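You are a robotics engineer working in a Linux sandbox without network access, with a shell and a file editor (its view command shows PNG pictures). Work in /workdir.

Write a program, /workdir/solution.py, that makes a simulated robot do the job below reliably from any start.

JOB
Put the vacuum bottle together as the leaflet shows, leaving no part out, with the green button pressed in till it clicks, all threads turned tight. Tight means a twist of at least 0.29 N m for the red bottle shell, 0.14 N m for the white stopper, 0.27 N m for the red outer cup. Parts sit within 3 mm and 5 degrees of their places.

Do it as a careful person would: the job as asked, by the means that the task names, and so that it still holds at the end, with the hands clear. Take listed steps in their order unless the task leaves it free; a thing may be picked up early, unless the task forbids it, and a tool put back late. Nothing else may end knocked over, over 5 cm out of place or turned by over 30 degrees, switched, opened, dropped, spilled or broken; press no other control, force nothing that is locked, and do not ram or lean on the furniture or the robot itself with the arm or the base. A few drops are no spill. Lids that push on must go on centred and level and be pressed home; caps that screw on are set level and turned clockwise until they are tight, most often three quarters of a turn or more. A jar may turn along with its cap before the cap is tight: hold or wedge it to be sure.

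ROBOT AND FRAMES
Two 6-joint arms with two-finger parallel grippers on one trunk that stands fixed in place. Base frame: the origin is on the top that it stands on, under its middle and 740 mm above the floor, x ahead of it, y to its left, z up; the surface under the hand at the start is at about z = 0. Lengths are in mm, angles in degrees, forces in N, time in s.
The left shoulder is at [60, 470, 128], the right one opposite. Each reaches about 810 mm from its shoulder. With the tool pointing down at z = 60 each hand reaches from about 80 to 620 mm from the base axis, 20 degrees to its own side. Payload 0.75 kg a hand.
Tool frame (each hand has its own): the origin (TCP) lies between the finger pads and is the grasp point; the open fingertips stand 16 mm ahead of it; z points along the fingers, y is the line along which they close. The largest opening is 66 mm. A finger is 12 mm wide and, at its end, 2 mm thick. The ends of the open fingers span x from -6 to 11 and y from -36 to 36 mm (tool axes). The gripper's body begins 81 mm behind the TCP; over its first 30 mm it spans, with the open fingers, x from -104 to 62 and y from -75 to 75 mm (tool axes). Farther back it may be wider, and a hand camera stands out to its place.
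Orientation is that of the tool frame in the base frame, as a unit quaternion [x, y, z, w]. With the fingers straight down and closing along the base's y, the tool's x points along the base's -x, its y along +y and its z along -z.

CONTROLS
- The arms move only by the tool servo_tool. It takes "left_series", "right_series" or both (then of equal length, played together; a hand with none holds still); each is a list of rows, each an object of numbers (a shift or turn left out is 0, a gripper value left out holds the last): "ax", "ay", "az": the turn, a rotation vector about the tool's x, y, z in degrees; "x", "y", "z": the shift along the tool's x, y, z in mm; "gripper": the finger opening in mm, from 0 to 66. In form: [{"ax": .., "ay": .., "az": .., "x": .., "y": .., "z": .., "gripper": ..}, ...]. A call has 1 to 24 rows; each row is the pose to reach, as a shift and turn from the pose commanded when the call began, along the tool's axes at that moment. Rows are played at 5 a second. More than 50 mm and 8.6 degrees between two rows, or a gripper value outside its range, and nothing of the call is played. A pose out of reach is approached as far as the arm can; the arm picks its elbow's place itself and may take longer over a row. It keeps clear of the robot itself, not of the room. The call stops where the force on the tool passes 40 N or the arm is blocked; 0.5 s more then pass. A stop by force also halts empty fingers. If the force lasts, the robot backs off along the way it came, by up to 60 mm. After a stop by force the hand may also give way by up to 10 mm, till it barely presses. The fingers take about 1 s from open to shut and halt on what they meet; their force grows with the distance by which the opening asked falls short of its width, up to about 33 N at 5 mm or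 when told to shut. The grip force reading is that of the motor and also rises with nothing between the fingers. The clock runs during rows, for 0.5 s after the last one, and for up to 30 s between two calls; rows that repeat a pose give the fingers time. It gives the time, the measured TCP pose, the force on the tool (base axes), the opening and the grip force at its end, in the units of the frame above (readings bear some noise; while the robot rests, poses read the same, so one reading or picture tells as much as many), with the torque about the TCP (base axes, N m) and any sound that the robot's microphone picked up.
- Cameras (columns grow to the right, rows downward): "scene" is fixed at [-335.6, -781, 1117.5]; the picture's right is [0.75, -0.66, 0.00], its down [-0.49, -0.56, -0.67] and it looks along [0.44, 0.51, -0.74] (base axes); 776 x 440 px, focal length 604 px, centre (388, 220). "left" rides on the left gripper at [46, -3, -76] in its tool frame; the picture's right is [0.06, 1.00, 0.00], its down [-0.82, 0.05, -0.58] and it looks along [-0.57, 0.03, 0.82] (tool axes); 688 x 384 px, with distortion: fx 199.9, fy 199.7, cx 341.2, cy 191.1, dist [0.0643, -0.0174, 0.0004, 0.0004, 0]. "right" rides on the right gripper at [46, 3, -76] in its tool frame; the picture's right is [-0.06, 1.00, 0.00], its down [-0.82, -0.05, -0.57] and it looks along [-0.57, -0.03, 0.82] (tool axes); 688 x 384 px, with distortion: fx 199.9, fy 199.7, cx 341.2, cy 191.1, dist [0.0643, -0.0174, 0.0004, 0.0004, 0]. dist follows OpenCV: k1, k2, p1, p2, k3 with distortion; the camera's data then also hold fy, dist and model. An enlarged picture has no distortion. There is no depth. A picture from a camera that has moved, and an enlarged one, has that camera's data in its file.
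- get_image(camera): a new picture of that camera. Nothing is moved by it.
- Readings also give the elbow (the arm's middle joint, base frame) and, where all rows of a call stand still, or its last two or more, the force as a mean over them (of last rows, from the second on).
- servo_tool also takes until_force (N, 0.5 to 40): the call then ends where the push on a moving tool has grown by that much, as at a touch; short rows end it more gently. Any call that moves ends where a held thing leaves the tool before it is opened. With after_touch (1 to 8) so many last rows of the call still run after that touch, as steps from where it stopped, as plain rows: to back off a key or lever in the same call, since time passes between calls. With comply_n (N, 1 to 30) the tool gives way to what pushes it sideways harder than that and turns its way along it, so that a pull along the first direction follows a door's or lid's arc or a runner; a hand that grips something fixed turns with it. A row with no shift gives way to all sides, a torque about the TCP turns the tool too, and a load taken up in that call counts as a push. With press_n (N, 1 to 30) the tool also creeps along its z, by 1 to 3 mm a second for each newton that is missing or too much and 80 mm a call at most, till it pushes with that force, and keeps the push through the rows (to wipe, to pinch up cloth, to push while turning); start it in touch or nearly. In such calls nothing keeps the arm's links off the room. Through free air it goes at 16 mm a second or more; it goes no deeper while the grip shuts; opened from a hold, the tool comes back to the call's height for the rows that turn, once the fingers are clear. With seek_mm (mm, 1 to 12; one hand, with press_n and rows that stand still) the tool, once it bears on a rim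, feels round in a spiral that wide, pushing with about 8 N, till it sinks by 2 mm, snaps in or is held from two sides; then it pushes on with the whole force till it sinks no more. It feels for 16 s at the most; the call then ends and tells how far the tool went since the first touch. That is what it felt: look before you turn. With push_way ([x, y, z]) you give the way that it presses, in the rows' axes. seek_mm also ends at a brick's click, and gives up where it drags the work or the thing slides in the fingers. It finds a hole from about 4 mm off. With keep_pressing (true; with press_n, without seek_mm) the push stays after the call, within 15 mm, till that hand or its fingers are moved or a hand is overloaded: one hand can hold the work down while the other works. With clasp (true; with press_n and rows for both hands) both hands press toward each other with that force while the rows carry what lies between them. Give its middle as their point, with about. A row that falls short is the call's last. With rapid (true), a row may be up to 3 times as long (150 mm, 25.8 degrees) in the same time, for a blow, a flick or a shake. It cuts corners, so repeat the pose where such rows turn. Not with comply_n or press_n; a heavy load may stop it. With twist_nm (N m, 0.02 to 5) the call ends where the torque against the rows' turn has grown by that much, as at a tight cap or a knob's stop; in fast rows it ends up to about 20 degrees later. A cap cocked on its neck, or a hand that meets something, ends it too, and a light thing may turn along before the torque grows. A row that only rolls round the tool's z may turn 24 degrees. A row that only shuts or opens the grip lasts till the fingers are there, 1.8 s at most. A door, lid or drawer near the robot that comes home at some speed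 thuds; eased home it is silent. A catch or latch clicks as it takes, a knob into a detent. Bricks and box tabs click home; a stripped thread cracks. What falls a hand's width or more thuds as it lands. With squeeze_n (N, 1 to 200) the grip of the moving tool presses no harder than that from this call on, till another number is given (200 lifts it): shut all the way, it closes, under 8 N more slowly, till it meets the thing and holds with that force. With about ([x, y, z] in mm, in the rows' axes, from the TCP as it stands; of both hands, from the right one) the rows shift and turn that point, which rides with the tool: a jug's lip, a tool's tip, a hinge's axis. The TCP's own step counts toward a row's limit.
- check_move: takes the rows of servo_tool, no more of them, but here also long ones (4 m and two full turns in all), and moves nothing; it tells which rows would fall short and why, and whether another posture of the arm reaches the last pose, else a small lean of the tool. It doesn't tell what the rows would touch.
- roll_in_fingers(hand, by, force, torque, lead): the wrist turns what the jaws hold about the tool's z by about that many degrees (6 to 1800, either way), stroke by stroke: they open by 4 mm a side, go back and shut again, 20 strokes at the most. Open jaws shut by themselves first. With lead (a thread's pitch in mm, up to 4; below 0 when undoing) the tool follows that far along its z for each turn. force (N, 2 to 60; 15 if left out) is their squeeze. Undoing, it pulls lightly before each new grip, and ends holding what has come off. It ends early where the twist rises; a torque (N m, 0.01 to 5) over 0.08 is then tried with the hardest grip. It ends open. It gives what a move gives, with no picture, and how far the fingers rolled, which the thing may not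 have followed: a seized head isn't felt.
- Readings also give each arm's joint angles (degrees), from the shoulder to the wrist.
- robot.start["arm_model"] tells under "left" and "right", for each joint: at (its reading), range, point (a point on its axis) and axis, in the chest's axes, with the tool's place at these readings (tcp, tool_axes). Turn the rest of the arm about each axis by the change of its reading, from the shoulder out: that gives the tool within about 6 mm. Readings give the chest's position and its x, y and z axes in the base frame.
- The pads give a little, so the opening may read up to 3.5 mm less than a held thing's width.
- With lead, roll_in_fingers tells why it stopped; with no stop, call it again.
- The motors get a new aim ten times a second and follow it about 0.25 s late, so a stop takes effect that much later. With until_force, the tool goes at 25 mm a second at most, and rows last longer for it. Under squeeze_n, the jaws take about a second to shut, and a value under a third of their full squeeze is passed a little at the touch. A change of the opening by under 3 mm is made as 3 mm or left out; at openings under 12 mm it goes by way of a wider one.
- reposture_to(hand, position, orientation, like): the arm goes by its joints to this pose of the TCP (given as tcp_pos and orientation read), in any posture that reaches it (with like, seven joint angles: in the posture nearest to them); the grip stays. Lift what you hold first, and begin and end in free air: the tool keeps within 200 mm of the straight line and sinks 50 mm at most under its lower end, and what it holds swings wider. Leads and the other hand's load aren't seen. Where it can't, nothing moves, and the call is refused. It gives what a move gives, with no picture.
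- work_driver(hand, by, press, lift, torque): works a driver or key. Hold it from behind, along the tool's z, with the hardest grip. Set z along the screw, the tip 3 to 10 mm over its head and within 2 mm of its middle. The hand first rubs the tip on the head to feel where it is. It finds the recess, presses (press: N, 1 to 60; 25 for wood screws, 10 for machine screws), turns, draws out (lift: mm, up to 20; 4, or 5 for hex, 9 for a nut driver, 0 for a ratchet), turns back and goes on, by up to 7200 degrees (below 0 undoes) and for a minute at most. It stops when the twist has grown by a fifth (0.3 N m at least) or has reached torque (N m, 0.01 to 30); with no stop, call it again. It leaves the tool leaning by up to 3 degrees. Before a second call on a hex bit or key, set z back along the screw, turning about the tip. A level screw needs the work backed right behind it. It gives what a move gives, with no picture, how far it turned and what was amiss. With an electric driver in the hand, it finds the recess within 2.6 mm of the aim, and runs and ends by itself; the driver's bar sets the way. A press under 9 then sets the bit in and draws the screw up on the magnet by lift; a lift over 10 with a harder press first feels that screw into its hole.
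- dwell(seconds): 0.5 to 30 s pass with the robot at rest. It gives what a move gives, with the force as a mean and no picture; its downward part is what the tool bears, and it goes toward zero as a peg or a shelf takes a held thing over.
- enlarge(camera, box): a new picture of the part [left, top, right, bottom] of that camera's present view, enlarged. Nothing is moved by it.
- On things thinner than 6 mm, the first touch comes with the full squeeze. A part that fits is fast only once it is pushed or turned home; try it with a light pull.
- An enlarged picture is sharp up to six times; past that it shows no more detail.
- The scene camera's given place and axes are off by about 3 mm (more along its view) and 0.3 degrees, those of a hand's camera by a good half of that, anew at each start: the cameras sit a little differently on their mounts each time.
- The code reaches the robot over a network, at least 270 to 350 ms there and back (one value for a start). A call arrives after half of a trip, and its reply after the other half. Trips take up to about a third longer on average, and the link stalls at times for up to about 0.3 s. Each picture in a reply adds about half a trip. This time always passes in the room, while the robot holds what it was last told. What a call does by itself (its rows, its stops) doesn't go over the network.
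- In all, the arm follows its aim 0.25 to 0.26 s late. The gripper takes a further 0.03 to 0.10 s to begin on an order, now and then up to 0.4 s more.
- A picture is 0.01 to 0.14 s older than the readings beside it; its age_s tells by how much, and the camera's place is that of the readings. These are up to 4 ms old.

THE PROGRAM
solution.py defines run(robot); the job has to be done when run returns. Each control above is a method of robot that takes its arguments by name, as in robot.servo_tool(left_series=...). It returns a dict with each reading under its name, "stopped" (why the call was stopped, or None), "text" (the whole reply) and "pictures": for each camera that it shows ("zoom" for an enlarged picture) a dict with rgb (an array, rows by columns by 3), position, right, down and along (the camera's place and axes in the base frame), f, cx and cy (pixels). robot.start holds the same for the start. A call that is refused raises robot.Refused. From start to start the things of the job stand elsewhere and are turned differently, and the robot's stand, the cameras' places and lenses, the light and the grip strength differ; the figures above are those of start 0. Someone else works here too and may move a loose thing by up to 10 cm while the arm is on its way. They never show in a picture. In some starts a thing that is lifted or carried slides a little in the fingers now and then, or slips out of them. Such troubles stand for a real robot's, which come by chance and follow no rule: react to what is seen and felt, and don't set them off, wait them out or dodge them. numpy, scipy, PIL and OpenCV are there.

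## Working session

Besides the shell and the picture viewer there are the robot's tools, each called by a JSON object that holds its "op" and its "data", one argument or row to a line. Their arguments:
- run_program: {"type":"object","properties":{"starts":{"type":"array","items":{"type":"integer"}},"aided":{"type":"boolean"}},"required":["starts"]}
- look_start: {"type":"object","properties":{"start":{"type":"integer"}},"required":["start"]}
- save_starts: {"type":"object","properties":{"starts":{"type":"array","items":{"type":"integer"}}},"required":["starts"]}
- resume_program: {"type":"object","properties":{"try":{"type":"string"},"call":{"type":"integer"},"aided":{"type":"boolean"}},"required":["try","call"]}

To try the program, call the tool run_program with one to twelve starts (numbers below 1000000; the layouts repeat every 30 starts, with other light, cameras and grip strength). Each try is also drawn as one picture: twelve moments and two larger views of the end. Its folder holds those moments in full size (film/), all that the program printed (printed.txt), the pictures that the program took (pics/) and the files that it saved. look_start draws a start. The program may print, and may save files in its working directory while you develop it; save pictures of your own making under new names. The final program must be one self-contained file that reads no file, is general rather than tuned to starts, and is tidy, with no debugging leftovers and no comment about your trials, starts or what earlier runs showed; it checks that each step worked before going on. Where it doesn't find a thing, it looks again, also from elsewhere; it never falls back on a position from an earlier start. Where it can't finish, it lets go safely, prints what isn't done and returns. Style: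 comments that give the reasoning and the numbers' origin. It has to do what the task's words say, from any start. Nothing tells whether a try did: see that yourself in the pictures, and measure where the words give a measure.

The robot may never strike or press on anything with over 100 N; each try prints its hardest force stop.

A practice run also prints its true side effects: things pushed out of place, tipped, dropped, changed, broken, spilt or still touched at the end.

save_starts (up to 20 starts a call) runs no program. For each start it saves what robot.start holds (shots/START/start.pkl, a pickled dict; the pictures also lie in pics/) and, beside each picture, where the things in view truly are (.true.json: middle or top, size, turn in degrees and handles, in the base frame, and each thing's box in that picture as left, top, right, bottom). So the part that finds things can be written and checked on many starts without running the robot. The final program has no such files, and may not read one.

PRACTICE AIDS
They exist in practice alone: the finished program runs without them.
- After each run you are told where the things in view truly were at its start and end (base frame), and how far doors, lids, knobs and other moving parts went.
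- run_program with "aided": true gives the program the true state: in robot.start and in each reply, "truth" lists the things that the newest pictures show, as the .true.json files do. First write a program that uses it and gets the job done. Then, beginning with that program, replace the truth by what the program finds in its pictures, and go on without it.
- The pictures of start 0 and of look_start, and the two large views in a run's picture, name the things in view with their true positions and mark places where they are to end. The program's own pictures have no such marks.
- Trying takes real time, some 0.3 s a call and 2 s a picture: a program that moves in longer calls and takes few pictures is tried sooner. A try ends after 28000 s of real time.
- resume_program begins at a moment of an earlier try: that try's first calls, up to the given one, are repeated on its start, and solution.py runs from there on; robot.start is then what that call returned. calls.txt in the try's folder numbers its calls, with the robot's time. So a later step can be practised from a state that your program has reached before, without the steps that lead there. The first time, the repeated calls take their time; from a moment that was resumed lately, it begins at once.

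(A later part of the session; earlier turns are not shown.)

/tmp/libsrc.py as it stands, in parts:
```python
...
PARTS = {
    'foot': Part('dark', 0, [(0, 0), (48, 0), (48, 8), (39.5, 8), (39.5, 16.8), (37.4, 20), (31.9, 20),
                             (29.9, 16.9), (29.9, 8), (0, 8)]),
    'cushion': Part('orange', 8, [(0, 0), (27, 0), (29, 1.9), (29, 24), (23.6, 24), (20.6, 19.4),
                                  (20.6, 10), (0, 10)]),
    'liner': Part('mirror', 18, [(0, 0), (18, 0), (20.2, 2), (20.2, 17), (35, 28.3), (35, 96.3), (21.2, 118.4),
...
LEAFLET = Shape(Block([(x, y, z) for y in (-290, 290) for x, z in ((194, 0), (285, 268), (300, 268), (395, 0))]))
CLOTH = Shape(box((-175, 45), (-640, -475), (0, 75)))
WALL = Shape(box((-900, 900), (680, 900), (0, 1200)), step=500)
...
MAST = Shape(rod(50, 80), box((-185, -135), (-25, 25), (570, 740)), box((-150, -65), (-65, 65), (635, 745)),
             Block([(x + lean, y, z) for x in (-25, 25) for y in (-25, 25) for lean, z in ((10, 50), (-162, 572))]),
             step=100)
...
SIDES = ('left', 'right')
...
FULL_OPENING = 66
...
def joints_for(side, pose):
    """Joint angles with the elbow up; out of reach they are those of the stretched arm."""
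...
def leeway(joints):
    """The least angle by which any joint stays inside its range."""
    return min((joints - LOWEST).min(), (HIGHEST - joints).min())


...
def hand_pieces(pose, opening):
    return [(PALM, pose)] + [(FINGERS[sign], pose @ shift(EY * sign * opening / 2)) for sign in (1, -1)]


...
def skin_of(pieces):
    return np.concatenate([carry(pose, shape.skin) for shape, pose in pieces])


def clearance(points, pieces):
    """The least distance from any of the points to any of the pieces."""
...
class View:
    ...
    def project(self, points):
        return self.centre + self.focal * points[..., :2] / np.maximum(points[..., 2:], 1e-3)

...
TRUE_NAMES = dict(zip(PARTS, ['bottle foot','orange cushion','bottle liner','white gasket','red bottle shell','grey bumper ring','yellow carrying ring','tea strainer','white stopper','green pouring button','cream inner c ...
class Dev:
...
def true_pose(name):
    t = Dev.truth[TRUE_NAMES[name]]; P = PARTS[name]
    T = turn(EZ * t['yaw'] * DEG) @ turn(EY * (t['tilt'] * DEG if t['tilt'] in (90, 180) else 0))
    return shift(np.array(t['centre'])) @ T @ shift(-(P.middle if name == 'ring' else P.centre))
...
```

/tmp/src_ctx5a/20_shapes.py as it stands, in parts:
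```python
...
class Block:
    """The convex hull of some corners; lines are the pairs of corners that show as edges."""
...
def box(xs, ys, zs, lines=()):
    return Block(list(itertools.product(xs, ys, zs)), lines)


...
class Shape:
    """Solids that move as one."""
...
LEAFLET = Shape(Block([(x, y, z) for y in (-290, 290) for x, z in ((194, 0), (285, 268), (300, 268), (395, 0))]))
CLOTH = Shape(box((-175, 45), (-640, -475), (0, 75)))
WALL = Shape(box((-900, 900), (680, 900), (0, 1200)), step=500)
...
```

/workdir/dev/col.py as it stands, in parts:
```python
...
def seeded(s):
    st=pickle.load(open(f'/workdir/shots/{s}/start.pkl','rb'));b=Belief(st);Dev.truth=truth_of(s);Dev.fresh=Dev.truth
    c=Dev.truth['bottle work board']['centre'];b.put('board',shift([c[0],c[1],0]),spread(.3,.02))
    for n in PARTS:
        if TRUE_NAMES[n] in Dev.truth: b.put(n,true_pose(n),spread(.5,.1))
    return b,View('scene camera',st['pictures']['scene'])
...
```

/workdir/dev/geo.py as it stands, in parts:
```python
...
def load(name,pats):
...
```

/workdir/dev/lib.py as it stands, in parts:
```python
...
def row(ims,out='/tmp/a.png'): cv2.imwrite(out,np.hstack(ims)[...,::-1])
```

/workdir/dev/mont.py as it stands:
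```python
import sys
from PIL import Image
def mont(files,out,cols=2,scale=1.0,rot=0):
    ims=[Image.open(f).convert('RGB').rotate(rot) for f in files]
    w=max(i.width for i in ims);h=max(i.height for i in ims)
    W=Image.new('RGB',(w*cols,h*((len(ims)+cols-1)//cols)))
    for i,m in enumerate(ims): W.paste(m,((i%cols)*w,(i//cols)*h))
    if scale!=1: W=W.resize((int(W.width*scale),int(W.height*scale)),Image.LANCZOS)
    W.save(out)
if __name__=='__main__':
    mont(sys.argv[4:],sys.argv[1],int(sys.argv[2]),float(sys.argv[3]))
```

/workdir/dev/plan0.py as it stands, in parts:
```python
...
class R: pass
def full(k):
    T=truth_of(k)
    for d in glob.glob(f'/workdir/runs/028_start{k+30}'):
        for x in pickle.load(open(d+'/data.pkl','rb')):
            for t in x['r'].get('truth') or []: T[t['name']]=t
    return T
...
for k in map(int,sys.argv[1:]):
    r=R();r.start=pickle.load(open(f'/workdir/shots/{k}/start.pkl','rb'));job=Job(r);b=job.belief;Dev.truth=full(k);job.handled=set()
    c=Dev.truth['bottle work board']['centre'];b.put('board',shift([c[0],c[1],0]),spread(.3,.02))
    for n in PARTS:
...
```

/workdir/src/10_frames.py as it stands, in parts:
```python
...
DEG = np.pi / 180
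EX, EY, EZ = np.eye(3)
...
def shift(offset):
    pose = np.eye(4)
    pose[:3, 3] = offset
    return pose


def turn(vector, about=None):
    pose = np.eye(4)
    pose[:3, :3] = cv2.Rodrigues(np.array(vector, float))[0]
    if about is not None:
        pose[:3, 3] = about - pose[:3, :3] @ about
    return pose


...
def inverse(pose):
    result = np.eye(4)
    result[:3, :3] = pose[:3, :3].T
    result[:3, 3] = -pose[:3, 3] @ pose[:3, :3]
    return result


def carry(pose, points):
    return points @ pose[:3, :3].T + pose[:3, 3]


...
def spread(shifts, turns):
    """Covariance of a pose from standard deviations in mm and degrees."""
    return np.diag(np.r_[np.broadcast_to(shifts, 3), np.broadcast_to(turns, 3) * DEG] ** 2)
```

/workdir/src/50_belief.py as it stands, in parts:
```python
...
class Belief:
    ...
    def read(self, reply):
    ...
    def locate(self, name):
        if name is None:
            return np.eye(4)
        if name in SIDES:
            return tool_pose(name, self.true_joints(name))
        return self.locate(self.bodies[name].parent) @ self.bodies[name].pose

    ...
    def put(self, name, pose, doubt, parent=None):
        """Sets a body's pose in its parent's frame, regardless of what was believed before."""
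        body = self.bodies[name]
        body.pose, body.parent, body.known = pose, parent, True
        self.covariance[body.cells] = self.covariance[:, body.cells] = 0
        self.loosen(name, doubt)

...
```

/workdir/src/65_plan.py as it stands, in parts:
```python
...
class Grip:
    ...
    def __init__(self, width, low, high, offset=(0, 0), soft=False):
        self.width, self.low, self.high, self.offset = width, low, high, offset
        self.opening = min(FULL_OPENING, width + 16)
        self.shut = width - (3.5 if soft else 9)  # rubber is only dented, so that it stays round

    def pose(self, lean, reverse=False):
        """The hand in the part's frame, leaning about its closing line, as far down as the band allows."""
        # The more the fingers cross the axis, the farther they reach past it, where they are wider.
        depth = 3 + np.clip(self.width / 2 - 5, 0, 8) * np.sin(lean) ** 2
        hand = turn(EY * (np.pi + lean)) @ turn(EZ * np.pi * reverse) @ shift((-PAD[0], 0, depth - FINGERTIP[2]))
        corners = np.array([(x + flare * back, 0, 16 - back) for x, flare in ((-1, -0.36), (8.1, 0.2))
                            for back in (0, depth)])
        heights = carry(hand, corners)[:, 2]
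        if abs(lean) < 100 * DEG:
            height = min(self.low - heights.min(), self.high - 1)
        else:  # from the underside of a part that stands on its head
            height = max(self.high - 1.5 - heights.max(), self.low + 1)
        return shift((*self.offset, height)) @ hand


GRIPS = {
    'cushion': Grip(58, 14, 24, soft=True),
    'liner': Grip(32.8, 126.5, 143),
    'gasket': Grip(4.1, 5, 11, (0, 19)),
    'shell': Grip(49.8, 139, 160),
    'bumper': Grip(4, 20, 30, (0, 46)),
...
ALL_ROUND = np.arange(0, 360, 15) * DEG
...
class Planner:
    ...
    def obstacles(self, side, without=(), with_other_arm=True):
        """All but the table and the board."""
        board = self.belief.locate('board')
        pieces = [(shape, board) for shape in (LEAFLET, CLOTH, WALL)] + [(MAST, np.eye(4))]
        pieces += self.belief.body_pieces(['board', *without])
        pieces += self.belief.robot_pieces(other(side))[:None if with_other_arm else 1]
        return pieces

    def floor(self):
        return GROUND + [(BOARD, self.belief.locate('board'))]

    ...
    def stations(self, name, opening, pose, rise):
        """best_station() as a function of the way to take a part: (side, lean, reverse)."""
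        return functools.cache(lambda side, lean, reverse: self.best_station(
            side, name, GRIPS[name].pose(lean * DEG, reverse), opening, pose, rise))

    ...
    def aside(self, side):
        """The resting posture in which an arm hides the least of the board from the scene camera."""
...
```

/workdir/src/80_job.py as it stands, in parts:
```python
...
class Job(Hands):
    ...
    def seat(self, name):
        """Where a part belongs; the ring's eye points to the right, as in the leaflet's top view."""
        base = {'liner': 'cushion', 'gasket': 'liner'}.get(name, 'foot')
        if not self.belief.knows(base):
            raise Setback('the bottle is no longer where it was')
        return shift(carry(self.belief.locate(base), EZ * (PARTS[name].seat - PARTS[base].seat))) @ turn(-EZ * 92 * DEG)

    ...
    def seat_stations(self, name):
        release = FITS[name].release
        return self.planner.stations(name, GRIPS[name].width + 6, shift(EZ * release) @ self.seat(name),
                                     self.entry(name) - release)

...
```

View /workdir/runs/029_start7/film.png

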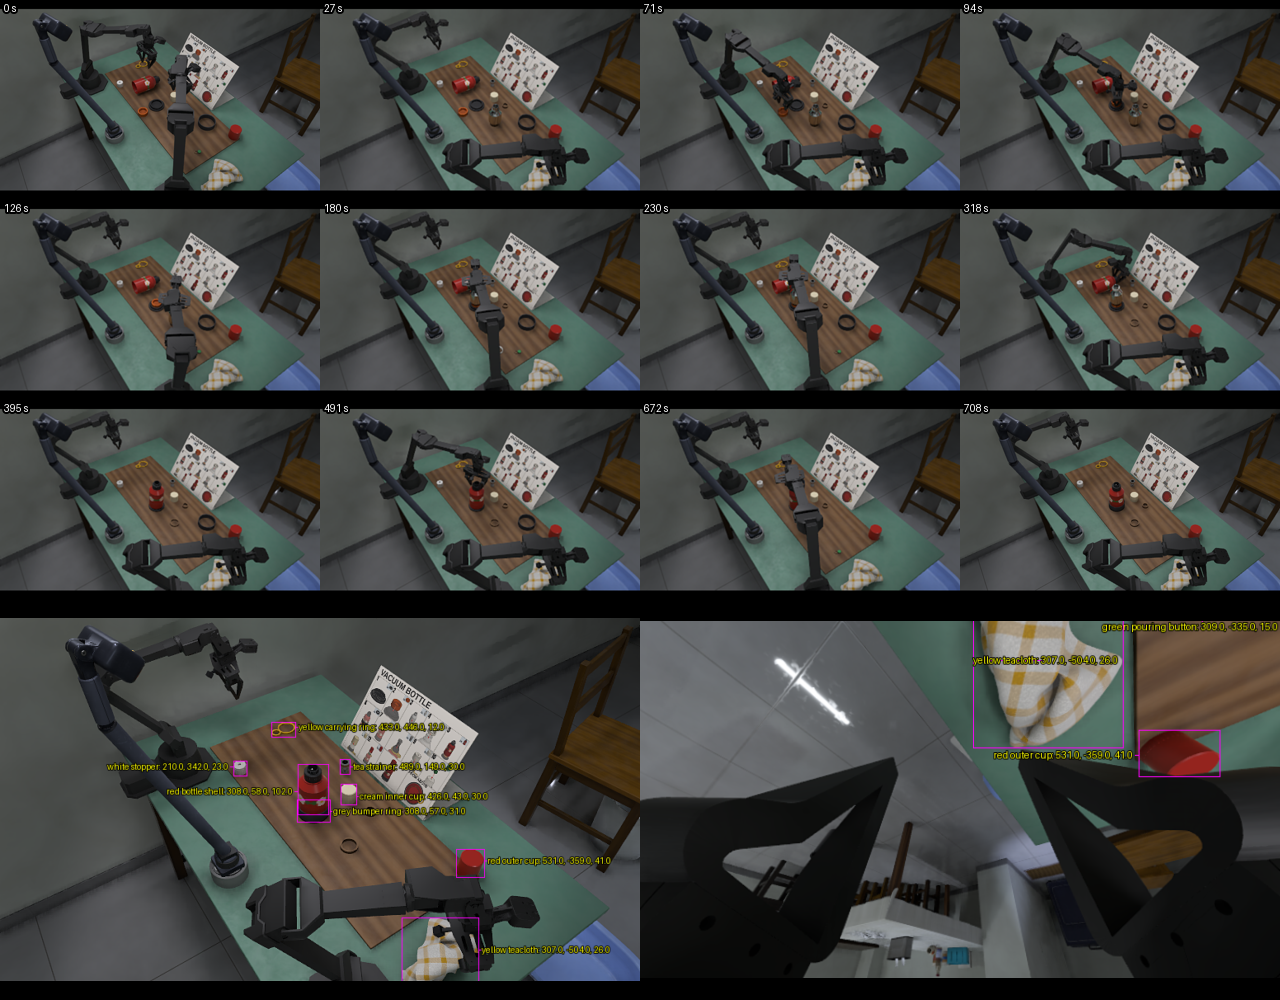

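```bash
cd /workdir && dev/P 29 "shell|foot" 195 232 | cut -c1-190 | head -70
```

```text
[195 334s] + foot q0.85 vis0.22 n35 sur0.1 jump [ 0.2 0.2 -0.2] [ 0. -0. -0.] err[1.5 1.7 0.8] tilt 0.6/0
[195 334s] + shell q0.61 vis0.92 n342 sur0.5 jump [-0.5 -0.3 0.2] [ 0.2 -0.5 0.2] err[ 2.3 1. -0.3] tilt 0.5/1
[195 334s] HOLD shell True 49.20 (np.float64(0.9552845528455285), np.float64(0.19890874356546684))
[196 334s] + foot q0.84 vis0.72 n279 sur1.4 jump [ 0.3 0.5 -0.3] [-0.1 0.1 0.1] err[1.6 1.5 0.8] tilt 0.6/0
[196 334s] + shell q0.74 vis0.96 n390 sur1.1 jump [-0.5 -0.7 -0.2] [0.3 0.3 0.4] err[2. 1.2 0.2] tilt 0.4/1
[196 334s] MISS [ 2.81 2.8 -14.42] [ 0.4 -0.19 0. ] sd [0.73 0.74 0.52]
[202 343s] + foot q0.79 vis0.12 n41 sur0.8 jump [-0.1 -0.5 0.5] [-0. 0. 0.1] err[1.6 1.3 0.8] tilt 0.6/0
[202 343s] + shell q0.65 vis0.93 n449 sur0.2 jump [-0.1 0. 0. ] [ 0.1 0.1 -0.1] err[ 2.3 1.5 -0.9] tilt 0.3/0
[202 343s] HOLD shell True 49.20 (np.float64(0.9551020408163265), np.float64(0.20532463850037733))
[202 343s] MISS [-1. -0.73 1.7 ] [0.31 0.15 0. ] sd [0.69 0.65 0.67]
[206 347s] + foot q0.81 vis0.17 n56 sur0.4 jump [-0. -0.2 0. ] [-0. 0.1 0.1] err[1.6 1.3 0.8] tilt 0.6/0
[206 347s] + shell q0.63 vis0.93 n449 sur0.0 jump [-0. 0. 0.] [ 0. 0. -0.] err[ 2.5 1.5 -0.5] tilt 0.6/0
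[206 347s] HOLD shell True 49.20 (np.float64(0.9551020408163265), np.float64(0.2228856938901446))
[206 347s] MISS [-0.08 -0.33 1.3 ] [ 0.6 0.12 -0. ] sd [0.67 0.63 0.64]
[207 350s] SINK shell to 150.70 F 0 got [ 0.81 -0.74 149.65]
[208 352s] SINK shell to 147.00 F 0 got [ -0.96 -0.57 146.93]
[209 354s] SINK shell to 126.93 F 0 got [ -0.07 -0.3 125.43]
[210 357s] SINK shell to 105.43 F 0 got [ 0.1 -1.44 106.28]
[211 359s] SINK shell to 86.28 F 0 got [ 1.22 -1.73 86.66]
[212 362s] SINK shell to 66.66 F 0 got [-0.17 -0.45 65.22]
[213 365s] SINK shell to 45.22 F 0 got [ 0.09 -0.8 45.4 ]
[214 367s] SINK shell to 31.00 F 0 got [-0.36 -0.81 31.07]
[214 367s] MISS [ 0.36 0.81 -10.07] [ 0.16 -0.08 -0. ] sd [2.24 1.64 2.93]
[217 369s] - foot q0.84 vis0.10 n50 sur0.4 jump [ 1. -0.3 0.8] [0. 0.2 0.1] err[1.6 1.3 0.8] tilt 0.6/0
[217 369s] + shell q0.68 vis0.93 n449 sur0.2 jump [-0.1 0.1 -0.1] [-0.1 -0. 0. ] err[ 1.9 1.2 -1. ] tilt 0.5/1
[217 369s] HOLD shell True 49.20 (np.float64(0.9551020408163265), np.float64(0.2415593210100286))
[217 369s] MISS [-0.68 0.6 -0.21] [-0.28 -0.42 0. ] sd [0.79 1.26 1.23]
[219 374s] SINK shell to 13.02 F 0 got [-0.5 -0.89 13.49]
[220 375s] SINK shell to 8.00 F 0 got [-0.3 -2.47 10.89]
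[221 377s] SINK shell to 8.00 F 0 got [-1.83 -1.84 10.58]
[222 379s] SINK shell to 8.00 F 4 got [-1.41 -2.95 10.57]
[223 380s] SINK shell to 3.00 F 0 got [-1.39 -5.37 10.65]
[224 383s] SINK shell to 3.00 F 4 got [-1.47 -5.71 10.32]
[225 384s] SINK shell to 3.00 F 8 got [-2.26 -5.46 9.5 ]
[229 389s] + shell q0.70 vis1.00 n495 sur1.8 jump [ 0.7 2.6 -1.1] [-2.5 1.7 -0.9] err[ 1.5 1.3 -0.7] tilt 2.1/2
[229 389s] + foot q0.79 vis0.17 n91 sur1.1 jump [ 0.1 -0.8 2.7] [ 0.4 -0.1 -1. ] err[2. 1.7 0.8] tilt 0.6/0
[231 395s] + shell q0.76 vis1.00 n543 sur0.7 jump [ 0.1 -0.2 -0. ] [-0.1 -0.3 0. ] err[ 1.5 1. -0.3] tilt 2.2/2
[231 395s] + foot q0.89 vis0.33 n210 sur2.1 jump [ 0. 0.7 -0.4] [ 0. -1. -1.] 
[231 395s] ON SEAT? shell 1.06 11.03 2.21
[231 395s] STEP shell 2
[231 395s] ON SEAT? shell 1.06 11.03 2.21
[232 395s] + shell q0.74 vis1.00 n294 sur0.2 jump [ 0. -0.1 0.2] [-0. 0.1 0.1] err[ 1.5 1. -0.2] tilt 2.2/2
[232 395s] + foot q0.89 vis0.33 n100 sur0.2 jump [-0.1 0. -0. ] [-0. 0. 0.] 
```

```bash
cd /workdir && dev/P 29 "bumper|shell|foot" 376 403 | cut -c1-190 | head -70; dev/L 29 288 353 | grep TURN | awk '{printf "%s:%s/%s ", $4,$6,$8}'
```

```text
[376 660s] + shell q0.62 vis0.34 n167 sur0.5 jump [0.1 0.1 0.4] [-0.1 0.2 0.1] err[ 2.4 0.8 -0.6] tilt 0.2/0
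[376 660s] + bumper q0.79 vis0.64 n526 sur0.3 jump [ 0. -0.1 -0.1] [0.1 0.1 0.2] err[2. 1.3 0.4] tilt 0.6/0
[376 660s] HOLD bumper True 2.80 (np.float64(0.8181818181818182), np.float64(0.6744866043658911))
[376 660s] MISS [ 0.09 -0.8 -0.68] [0.16 0.59 0. ] sd [0.37 0.33 0.32]
[381 668s] SINK bumper to 169.82 F 0 got [ -1.36 0.06 171.18]
[382 670s] SINK bumper to 164.00 F 0 got [ -0.78 -0.35 162.76]
[383 672s] SINK bumper to 154.76 F 0 got [ -0.9 -0.16 154.84]
[384 674s] SINK bumper to 146.84 F 0 got [ -0.59 0.46 149.38]
[385 676s] SINK bumper to 141.38 F 0 got [ -0.73 -0.43 142.57]
[386 678s] SINK bumper to 134.57 F 0 got [ 0.35 0.46 135.3 ]
[387 680s] SINK bumper to 127.30 F 0 got [ -0.35 -0.16 129.51]
[388 682s] SINK bumper to 121.51 F 0 got [ 0.3 -0.54 122.19]
[389 684s] SINK bumper to 114.19 F 0 got [ 0.13 0.17 114.39]
[390 685s] SINK bumper to 110.00 F 0 got [ 0.61 -0.37 110.55]
[394 690s] GONE bumper bumper 0.75 -0.31
[394 690s] + shell q0.64 vis0.56 n235 sur1.0 jump [ 0.6 -0.1 1. ] [-0. 0.3 0.1] err[ 2.6 0.7 -0.6] tilt 0.2/0
[394 690s] - bumper q0.23 vis0.57 n273 sur4.4 jump [-4. 1.4 2.9] [6.5 2.4 3.1] 
[394 690s] ON STACK? bumper 0
[396 700s] SETBACK bumper it is not seen on the bottle
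[396 700s] STEP bumper 2
[397 700s] + shell q0.68 vis0.90 n452 sur0.9 jump [-0.4 0.2 -0.2] [-0. -0. -0.1] err[ 2.2 0.6 -0.6] tilt 0.2/0
[397 700s] + foot q0.70 vis0.25 n131 sur0.6 jump [ 0. 0.2 -0.2] [0. 0.1 0.1] 
[397 700s] ON STACK? bumper 1.23
[398 700s] + shell q0.69 vis0.87 n256 sur0.2 jump [-0. 0. 0.1] [-0.1 -0. -0. ] err[ 2.1 0.6 -0.6] tilt 0.2/0
[398 700s] + bumper q0.83 vis0.57 n136 sur0.4 jump [-0.1 0.4 1.7] [-0.7 -0.5 -0.5] err[-0.6 -2.9 4.8] tilt 0.6/0
[398 700s] - foot q0.94 vis0.10 n32 sur0.6 jump [-0. -0.1 0.1] [0. 0. 0.] 
[399 700s] + shell q0.71 vis0.68 n160 sur0.2 jump [-0.1 -0. 0.1] [-0. -0. -0.] err[ 2.1 0.6 -0.6] tilt 0.2/0
[399 700s] + bumper q0.72 vis0.56 n107 sur0.4 jump [-0.1 0.2 1.3] [-0.4 -0.4 -0.4] err[-0.5 -2.7 4.4] tilt 0.7/0
[399 700s] - foot q0.94 vis0.11 n26 sur0.4 jump [-0. -0.1 0.1] [0. 0. 0.] 
[400 700s] + shell q0.71 vis0.87 n317 sur0.1 jump [-0. -0. 0.1] [-0.1 0. 0. ] err[ 2.1 0.6 -0.6] tilt 0.2/0
[400 700s] + bumper q0.86 vis0.56 n164 sur0.2 jump [0. 0.2 1.3] [-0.1 0.2 0.2] err[-0.4 -2.5 4.1] tilt 0.7/0
[400 700s] - foot q0.94 vis0.07 n28 sur0.5 jump [ 0. -0.1 0.1] [0. 0. 0.] 
[400 700s] ON SEAT? bumper 4.41 3.37 0.74
[400 700s] PLAN bumper inf None
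[400 700s] STOPOVER inf None
[400 700s] SETBACK bumper no hand can get at it
[400 700s] STEP bumper 3
[400 700s] ON SEAT? bumper 4.41 3.37 0.74
[401 700s] + shell q0.68 vis0.87 n256 sur0.1 jump [-0. 0. 0.1] [-0.1 -0. -0. ] err[ 2.1 0.6 -0.6] tilt 0.2/0
[401 700s] + bumper q0.82 vis0.57 n137 sur0.2 jump [-0.1 0.2 1.4] [-0.2 -0.5 -0.5] err[-0.3 -2.3 3.8] tilt 0.8/0
[401 700s] - foot q0.94 vis0.10 n32 sur0.6 jump [-0. -0.1 0.1] [0. 0. 0.] 
[402 700s] + shell q0.71 vis0.68 n160 sur0.1 jump [-0. -0. 0.1] [-0. -0. -0.] err[ 2.1 0.6 -0.6] tilt 0.2/0
[402 700s] + bumper q0.71 vis0.56 n107 sur0.3 jump [-0. 0.2 0.9] [-0.3 -0.5 -0.5] err[-0.2 -2.2 3.6] tilt 0.9/0
[402 700s] - foot q0.94 vis0.11 n26 sur0.4 jump [-0. -0.1 0.1] [0. 0. 0.] 
[403 700s] + shell q0.70 vis0.87 n317 sur0.1 jump [-0. 0. 0.1] [-0.1 0. 0. ] err[ 2.1 0.6 -0.6] tilt 0.2/0
[403 700s] + bumper q0.86 vis0.56 n164 sur0.2 jump [0. 0.1 0.6] [-0.1 0.4 0.4] err[-0.1 -2.1 3.4] tilt 0.9/0
[403 700s] - foot q0.94 vis0.07 n28 sur0.5 jump [ 0. -0.1 0.1] [0. 0. 0.] 
[403 700s] ON SEAT? bumper 3.93 2.69 0.92
[403 700s] ON SEAT? bumper 3.93 2.69 0.92
[403 700s] PRESS bumper inf () ()
[403 700s] SETBACK bumper no hand can press it
[403 700s] STEP bumper 4
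[403 700s] ON SEAT? bumper 3.93 2.69 0.92
[403 700s] ON SEAT? bumper 3.93 2.69 0.92
[403 700s] PRESS bumper inf () ()
[403 700s] SETBACK bumper no hand can press it
[403 700s] STEP bumper 5
[403 700s] ON SEAT? bumper 3.93 2.69 0.92
[403 700s] ON SEAT? bumper 3.93 2.69 0.92
[403 700s] PRESS bumper inf () ()
[403 700s] SETBACK bumper no hand can press it
[403 700s] STEP bumper 6
[403 700s] ON SEAT? bumper 3.93 2.69 0.92
[403 700s] ON SEAT? bumper 3.93 2.69 0.92
[403 700s] PRESS bumper inf () ()
[403 700s] SETBACK bumper no hand can press it
[403 700s] STEP bumper 7
[403 700s] ON SEAT? bumper 3.93 2.69 0.92
[403 700s] ON SEAT? bumper 3.93 2.69 0.92
[403 700s] PRESS bumper inf () ()
20:0.10/-4.42 40:0.08/-4.83 60:0.11/-5.07 80:0.12/-5.08 100:0.11/-5.21 120:0.12/-5.34 140:0.12/-5.55 160:0.10/-5.70 180:0.16/-5.91 186:0.11/-5.93 206:0.10/-6.06 226:0.12/-6.26 246:0.13/-6.47 266:0.13/-6.72 286:0.17/-6.82 292:0.14/-6.82 312:0.13/-7.02 320:0.13/-7.20 20:0.12/-0.86 40:0.10/-1.33 60:0.09/-1.78 80:0.12/-2.34 100:0.11/-2.73 120:0.12/-2.95 140:0.09/-3.59 160:0.14/-4.08 180:0.14/-4.41 200:0.13/-4.88 220:0.07/-4.92 240:0.10/-5.21 260:0.11/-5.78 280:0.11/-6.20 300:0.07/-6.44 320:0.12/-6.66 20:0.10/-1.09 40:0.11/-3.41 60:0.10/-3.66 80:0.29/-3.69 86:0.42/-3.78 92:0.50/-3.80 
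```

```bash
cd /workdir && tail -1 runs/029_start7/log.txt; ls -la --time-style=full-iso runs/029_start7 | awk '{print $7,$9}' | sort | sed -n '2,3p;$p'; ls -la --time-style=full-iso solution.py; du -sh runs; df -h /workdir | tail -1; python3 dev/mont.py /tmp/a.png 2 0.6 runs/029_start7/v019.jpg runs/029_start7/v229.jpg runs/029_start7/v394.jpg runs/029_start7/v398.jpg
```

```text
[403 700s] END cpu 66.92
00:00:00.000000000 calls.txt
00:00:00.000000000 film.png
23:07:53.754546060 .
-rw-r--r-- 1 agent agent 117133 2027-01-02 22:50:09.044434342 +0000 solution.py
1009M	runs
/dev/vda        252G  2.6G   79G   4% /
```

View /tmp/a.png

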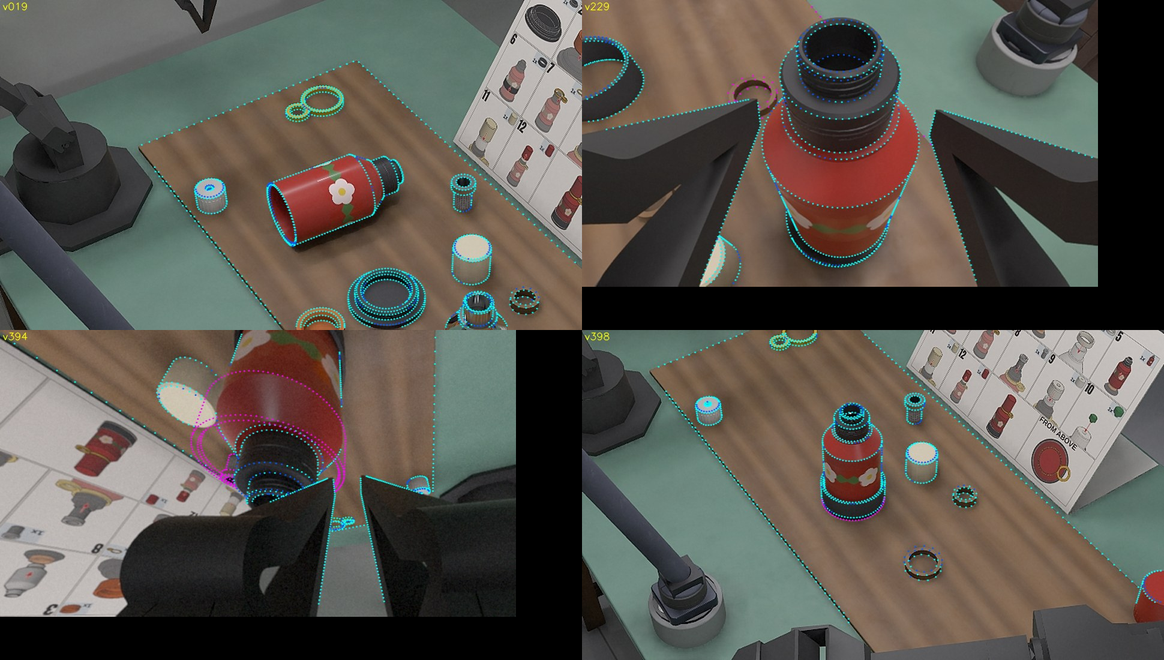

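```bash
cd /workdir && ls -lad --time-style=full-iso runs/02* | awk '{print $7,$9}' | cut -c1-8,19- | tr '\n' ' '; echo; for r in runs/028_start31 runs/029_start7 runs/027*; do wc -l < $r/calls.txt; tail -1 $r/calls.txt | cut -c1-200; done; cat runs/029_start7/printed.txt | tail -5; ls runs/029_start7 | grep -v "^[sv][0-9]"; grep -c enlarge runs/029_start7/calls.txt
```

```text
19:07:08 runs/020_start7 19:12:16 runs/021_start7 21:05:36 runs/022_start7 21:12:03 runs/023_start7 21:23:26 runs/024_start7 21:33:43 runs/025_start7 21:41:09 runs/026_start7 21:54:43 runs/027_start7 22:16:47 runs/028_start31 22:16:59 runs/028_start32 22:16:22 runs/028_start35 22:17:06 runs/028_start38 22:17:03 runs/028_start40 22:16:40 runs/028_start42 22:16:41 runs/028_start43 22:16:23 runs/028_start45 22:16:25 runs/028_start49 22:17:04 runs/028_start52 22:16:26 runs/028_start54 22:16:47 runs/028_start59 23:07:53 runs/029_start7 
35
35 41.8 s servo_tool
403
403 707.7 s enlarge
644
644 1118.7 s enlarge
bumper: no hand can press it
bumper: no hand can press it
bumper: no hand can press it
bumper: no hand can press it
Not done: bumper, ring, strainer, stopper, button, inner cup, outer cup
calls.txt
data.pkl
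film
film.png
log.txt
pics
printed.txt
solution.py
122
```

```bash
cd /workdir && cat > /tmp/cl.py <<'E'
import sys; sys.path.insert(0,'/workdir/dev')
from col import *
ims=[]
for k in (10,22,2,8):
    b,v=seeded(k);into=inverse(b.locate('scene camera'));B=b.locate('board')
    c=v.project(carry(into@B,np.array([[-70,-540,20.]])))[0];s=3.2
    M=np.array([[s,0,200-s*c[0]],[0,s,200-s*c[1]]]);im=cv2.warpAffine(v.rgb,M,(400,400),flags=cv2.INTER_CUBIC)
    for z,col in((0,(255,0,0)),(52,(0,0,255))):
        P=v.project(carry(into@B,np.array([[-175,-640,z],[45,-640,z],[45,-475,z],[-175,-475,z]],float)));cv2.polylines(im,[np.int32((P-c)*s+200)],True,col,1)
    ims.append(im)
row(ims)
E
python3 /tmp/cl.py
```

```text
(no output)
```

View /tmp/a.png

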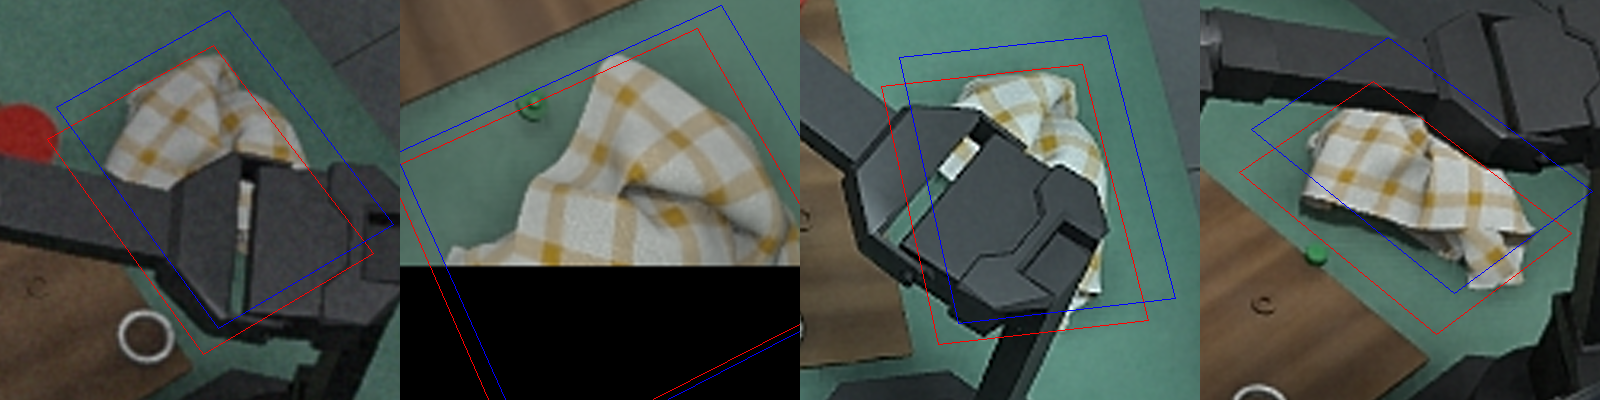

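```bash
cd /workdir && python3 - <<'E'
import re
def sub(path, a, b, n=1):
    s=open(path).read(); assert s.count(a)>=1, (path,a); open(path,'w').write(s.replace(a,b) if n==0 else s.replace(a,b,n))
sub('src/65_plan.py',"""        pieces = [(shape, board) for shape in (LEAFLET, CLOTH, WALL)] + [(MAST, np.eye(4))]
""","""        hem = shift(-35 * EY)  # the cloth's near edge lies flat
        pieces = [(LEAFLET, board), (WALL, board), (CLOTH, board @ hem), (MAST, np.eye(4))]
""")
sub('src/65_plan.py',"self.opening = min(FULL_OPENING, width + 16)","self.opening = min(FULL_OPENING, width + (10 if 10 < width < 20 else 16))")
E
timeout 500 python3 dev/plan0.py 10 22 8
```

```text
10 y-40 cush:r0 line:r15 gask:r0 shel:r45(8) bump:r0 ring:l0>r15 stra:l30 stop:l30 butt:FAIL inne:l30 oute:r15 13s
22 y-40 cush:l15 line:r0 gask:r0 shel:r75(10) bump:r0 ring:l0>r15 stra:r15 stop:l30 butt:FAIL inne:r15 oute:r15 13s
8 y-40 cush:l15 line:r0 gask:r0 shel:l45 bump:r0 ring:l15>r15 stra:r30 stop:l30 butt:r15 inne:r15 oute:r30 12s
```

```bash
cd /workdir && cat > /tmp/bt.py <<'E'
import sys; sys.path.insert(0,'/workdir/dev')
sys.argv=sys.argv[:1]
exec(open('/workdir/dev/plan0.py').read())
for k in (10,22):
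    r=R();r.start=pickle.load(open(f'/workdir/shots/{k}/start.pkl','rb'));job=Job(r);b=job.belief;Dev.truth=full(k);job.handled=set()
    c=Dev.truth['bottle work board']['centre'];b.put('board',shift([c[0],c[1],0]),spread(.3,.02))
    for n in PARTS:
        if TRUE_NAMES[n] in Dev.truth: b.put(n,true_pose(n),spread(.5,.1))
    b.put('foot',shift([308,c[1],8]),spread(.5,.1))
    for n in list(PARTS)[1:9]: b.put(n,shift(EZ*PARTS[n].seat)@turn(-EZ*np.pi/2),spread(.5,.1),'foot');job.done.append(n)
    for s in SIDES: b.joints[s]=job.planner.aside(s)
    P=job.planner;n='button';src=b.locate(n);print(k,src[:3,2:].T)
    take=P.stations(n,GRIPS[n].opening,src,40);seat=job.seat_stations(n)
    for lean in (0,15,30,45,60,75,90,120,135,150,180):
      for sg in (1,-1):
        base=GRIPS[n].pose(sg*lean*DEG)
        fl=[]
        for az in ALL_ROUND:
            pose=src@turn(EZ*az)@base
            if abs(pose[2,1])<.2 and pose[2,2]<-.2:
                h=hand_pieces(pose,GRIPS[n].opening);fl.append((round(clearance(skin_of(h[1:]),P.floor()),1),round(clearance(skin_of(h[:1]),P.floor())),round(leeway(joints_for('right',pose))/DEG)))
        print(sg*lean,'take',round(take('right',sg*lean,False)[0],1),'seat',round(seat('right',sg*lean,False)[0],1),max(fl) if fl else '',len(fl))
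E
python3 /tmp/bt.py | sed 's/np.float64//g'
```

```text
10 [[   0.98   -0.19    0.  ]
 [ 282.88 -509.62    9.  ]]
0 take inf seat 4.5  0
0 take inf seat 4.5  0
15 take inf seat 0.5 ((-3.9), -25, -12) 1
-15 take inf seat 0.0 ((-6.0), -24, 7) 1
30 take inf seat 0.4 ((0.8), 2, -12) 1
-30 take inf seat 0.0 ((0.3), -24, 19) 1
45 take inf seat 0.4 ((1.2), 29, -12) 1
-45 take inf seat 0.0 ((2.6), 4, 32) 1
60 take inf seat 0.4 ((0.8), 47, -12) 1
-60 take inf seat 0.5 ((2.1), 33, 46) 1
75 take inf seat 0.5 ((0.9), 70, -11) 1
-75 take inf seat 0.7 ((1.6), 69, 39) 1
90 take inf seat inf ((2.0), 70, -11) 1
-90 take inf seat inf ((2.0), 70, 29) 1
120 take inf seat inf ((1.0), 33, -7) 1
-120 take inf seat inf ((0.8), 47, -6) 1
135 take inf seat inf ((-0.0), 4, -10) 1
-135 take inf seat inf ((-0.3), 22, -10) 1
150 take inf seat inf ((-2.1), -24, -12) 1
-150 take inf seat inf ((-2.2), -3, -11) 1
180 take inf seat inf  0
-180 take inf seat inf  0
22 [[   0.      0.     -1.  ]
 [ 289.   -521.     14.25]]
0 take inf seat 4.5  0
0 take inf seat 4.5  0
15 take inf seat 0.5  0
-15 take inf seat 0.0  0
30 take inf seat 0.4  0
-30 take inf seat 0.0  0
45 take inf seat 0.4  0
-45 take inf seat 0.0  0
60 take inf seat 0.4  0
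-60 take inf seat 0.5  0
75 take inf seat 0.5  0
-75 take inf seat 0.7  0
90 take inf seat inf  0
-90 take inf seat inf  0
120 take inf seat inf ((-1.5), -1, 8) 24
-120 take inf seat inf ((0.8), -25, 39) 24
135 take inf seat inf ((-1.1), 28, 20) 24
-135 take inf seat inf ((0.8), 1, 44) 24
150 take inf seat inf ((0.2), 55, 30) 24
-150 take 1.2 seat inf ((1.6), 41, 47) 24
180 take 10.6 seat inf ((2.8), 70, 28) 24
-180 take 10.6 seat inf ((2.8), 70, 28) 24
```

```bash
cd /workdir && cat > dev/ed.py <<'E'
def sub(path, a, b, n=1):
    path = '/workdir/' + path
    s = open(path).read(); assert s.count(a) >= 1, (path, a)
    assert n == 0 or s.count(a) == 1, ('ambiguous', path, a)
    open(path, 'w').write(s.replace(a, b))
E
python3 - <<'E'
import sys; sys.path.insert(0,'dev')
from ed import sub
sub('src/20_shapes.py',"CLOTH = Shape(box((-175, 45), (-640, -475), (0, 75)))","""CLOTH = Shape(Block(list(itertools.product((-175, 45), (-640, -475), (0, 8)))
                    + list(itertools.product((-160, 25), (-630, -530), (60,)))))""")
sub('src/65_plan.py',"hem = shift(-35 * EY)  # the cloth's near edge lies flat","hem = shift(-25 * EY)  # the fingers may brush the cloth's edge")
sub('src/65_plan.py',"heights.max(), self.low + 1)","heights.max(), self.low - 1)")
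E
timeout 500 python3 dev/plan0.py 10 22 8
```

```text
10 y-40 cush:r0 line:r15 gask:r0 shel:r45(8) bump:r0 ring:l0>r15 stra:l30 stop:l30 butt:r75(11) inne:l30 oute:r15 13s
22 y-40 cush:l15 line:r0 gask:r0 shel:r75(10) bump:r0 ring:l0>r15 stra:r15 stop:l30 butt:r135>Lr45 inne:r15 oute:r15 18s
8 y-40 cush:l15 line:r0 gask:r0 shel:l45 bump:r0 ring:l15>r15 stra:r30 stop:l30 butt:r15 inne:r15 oute:r30 13s
```

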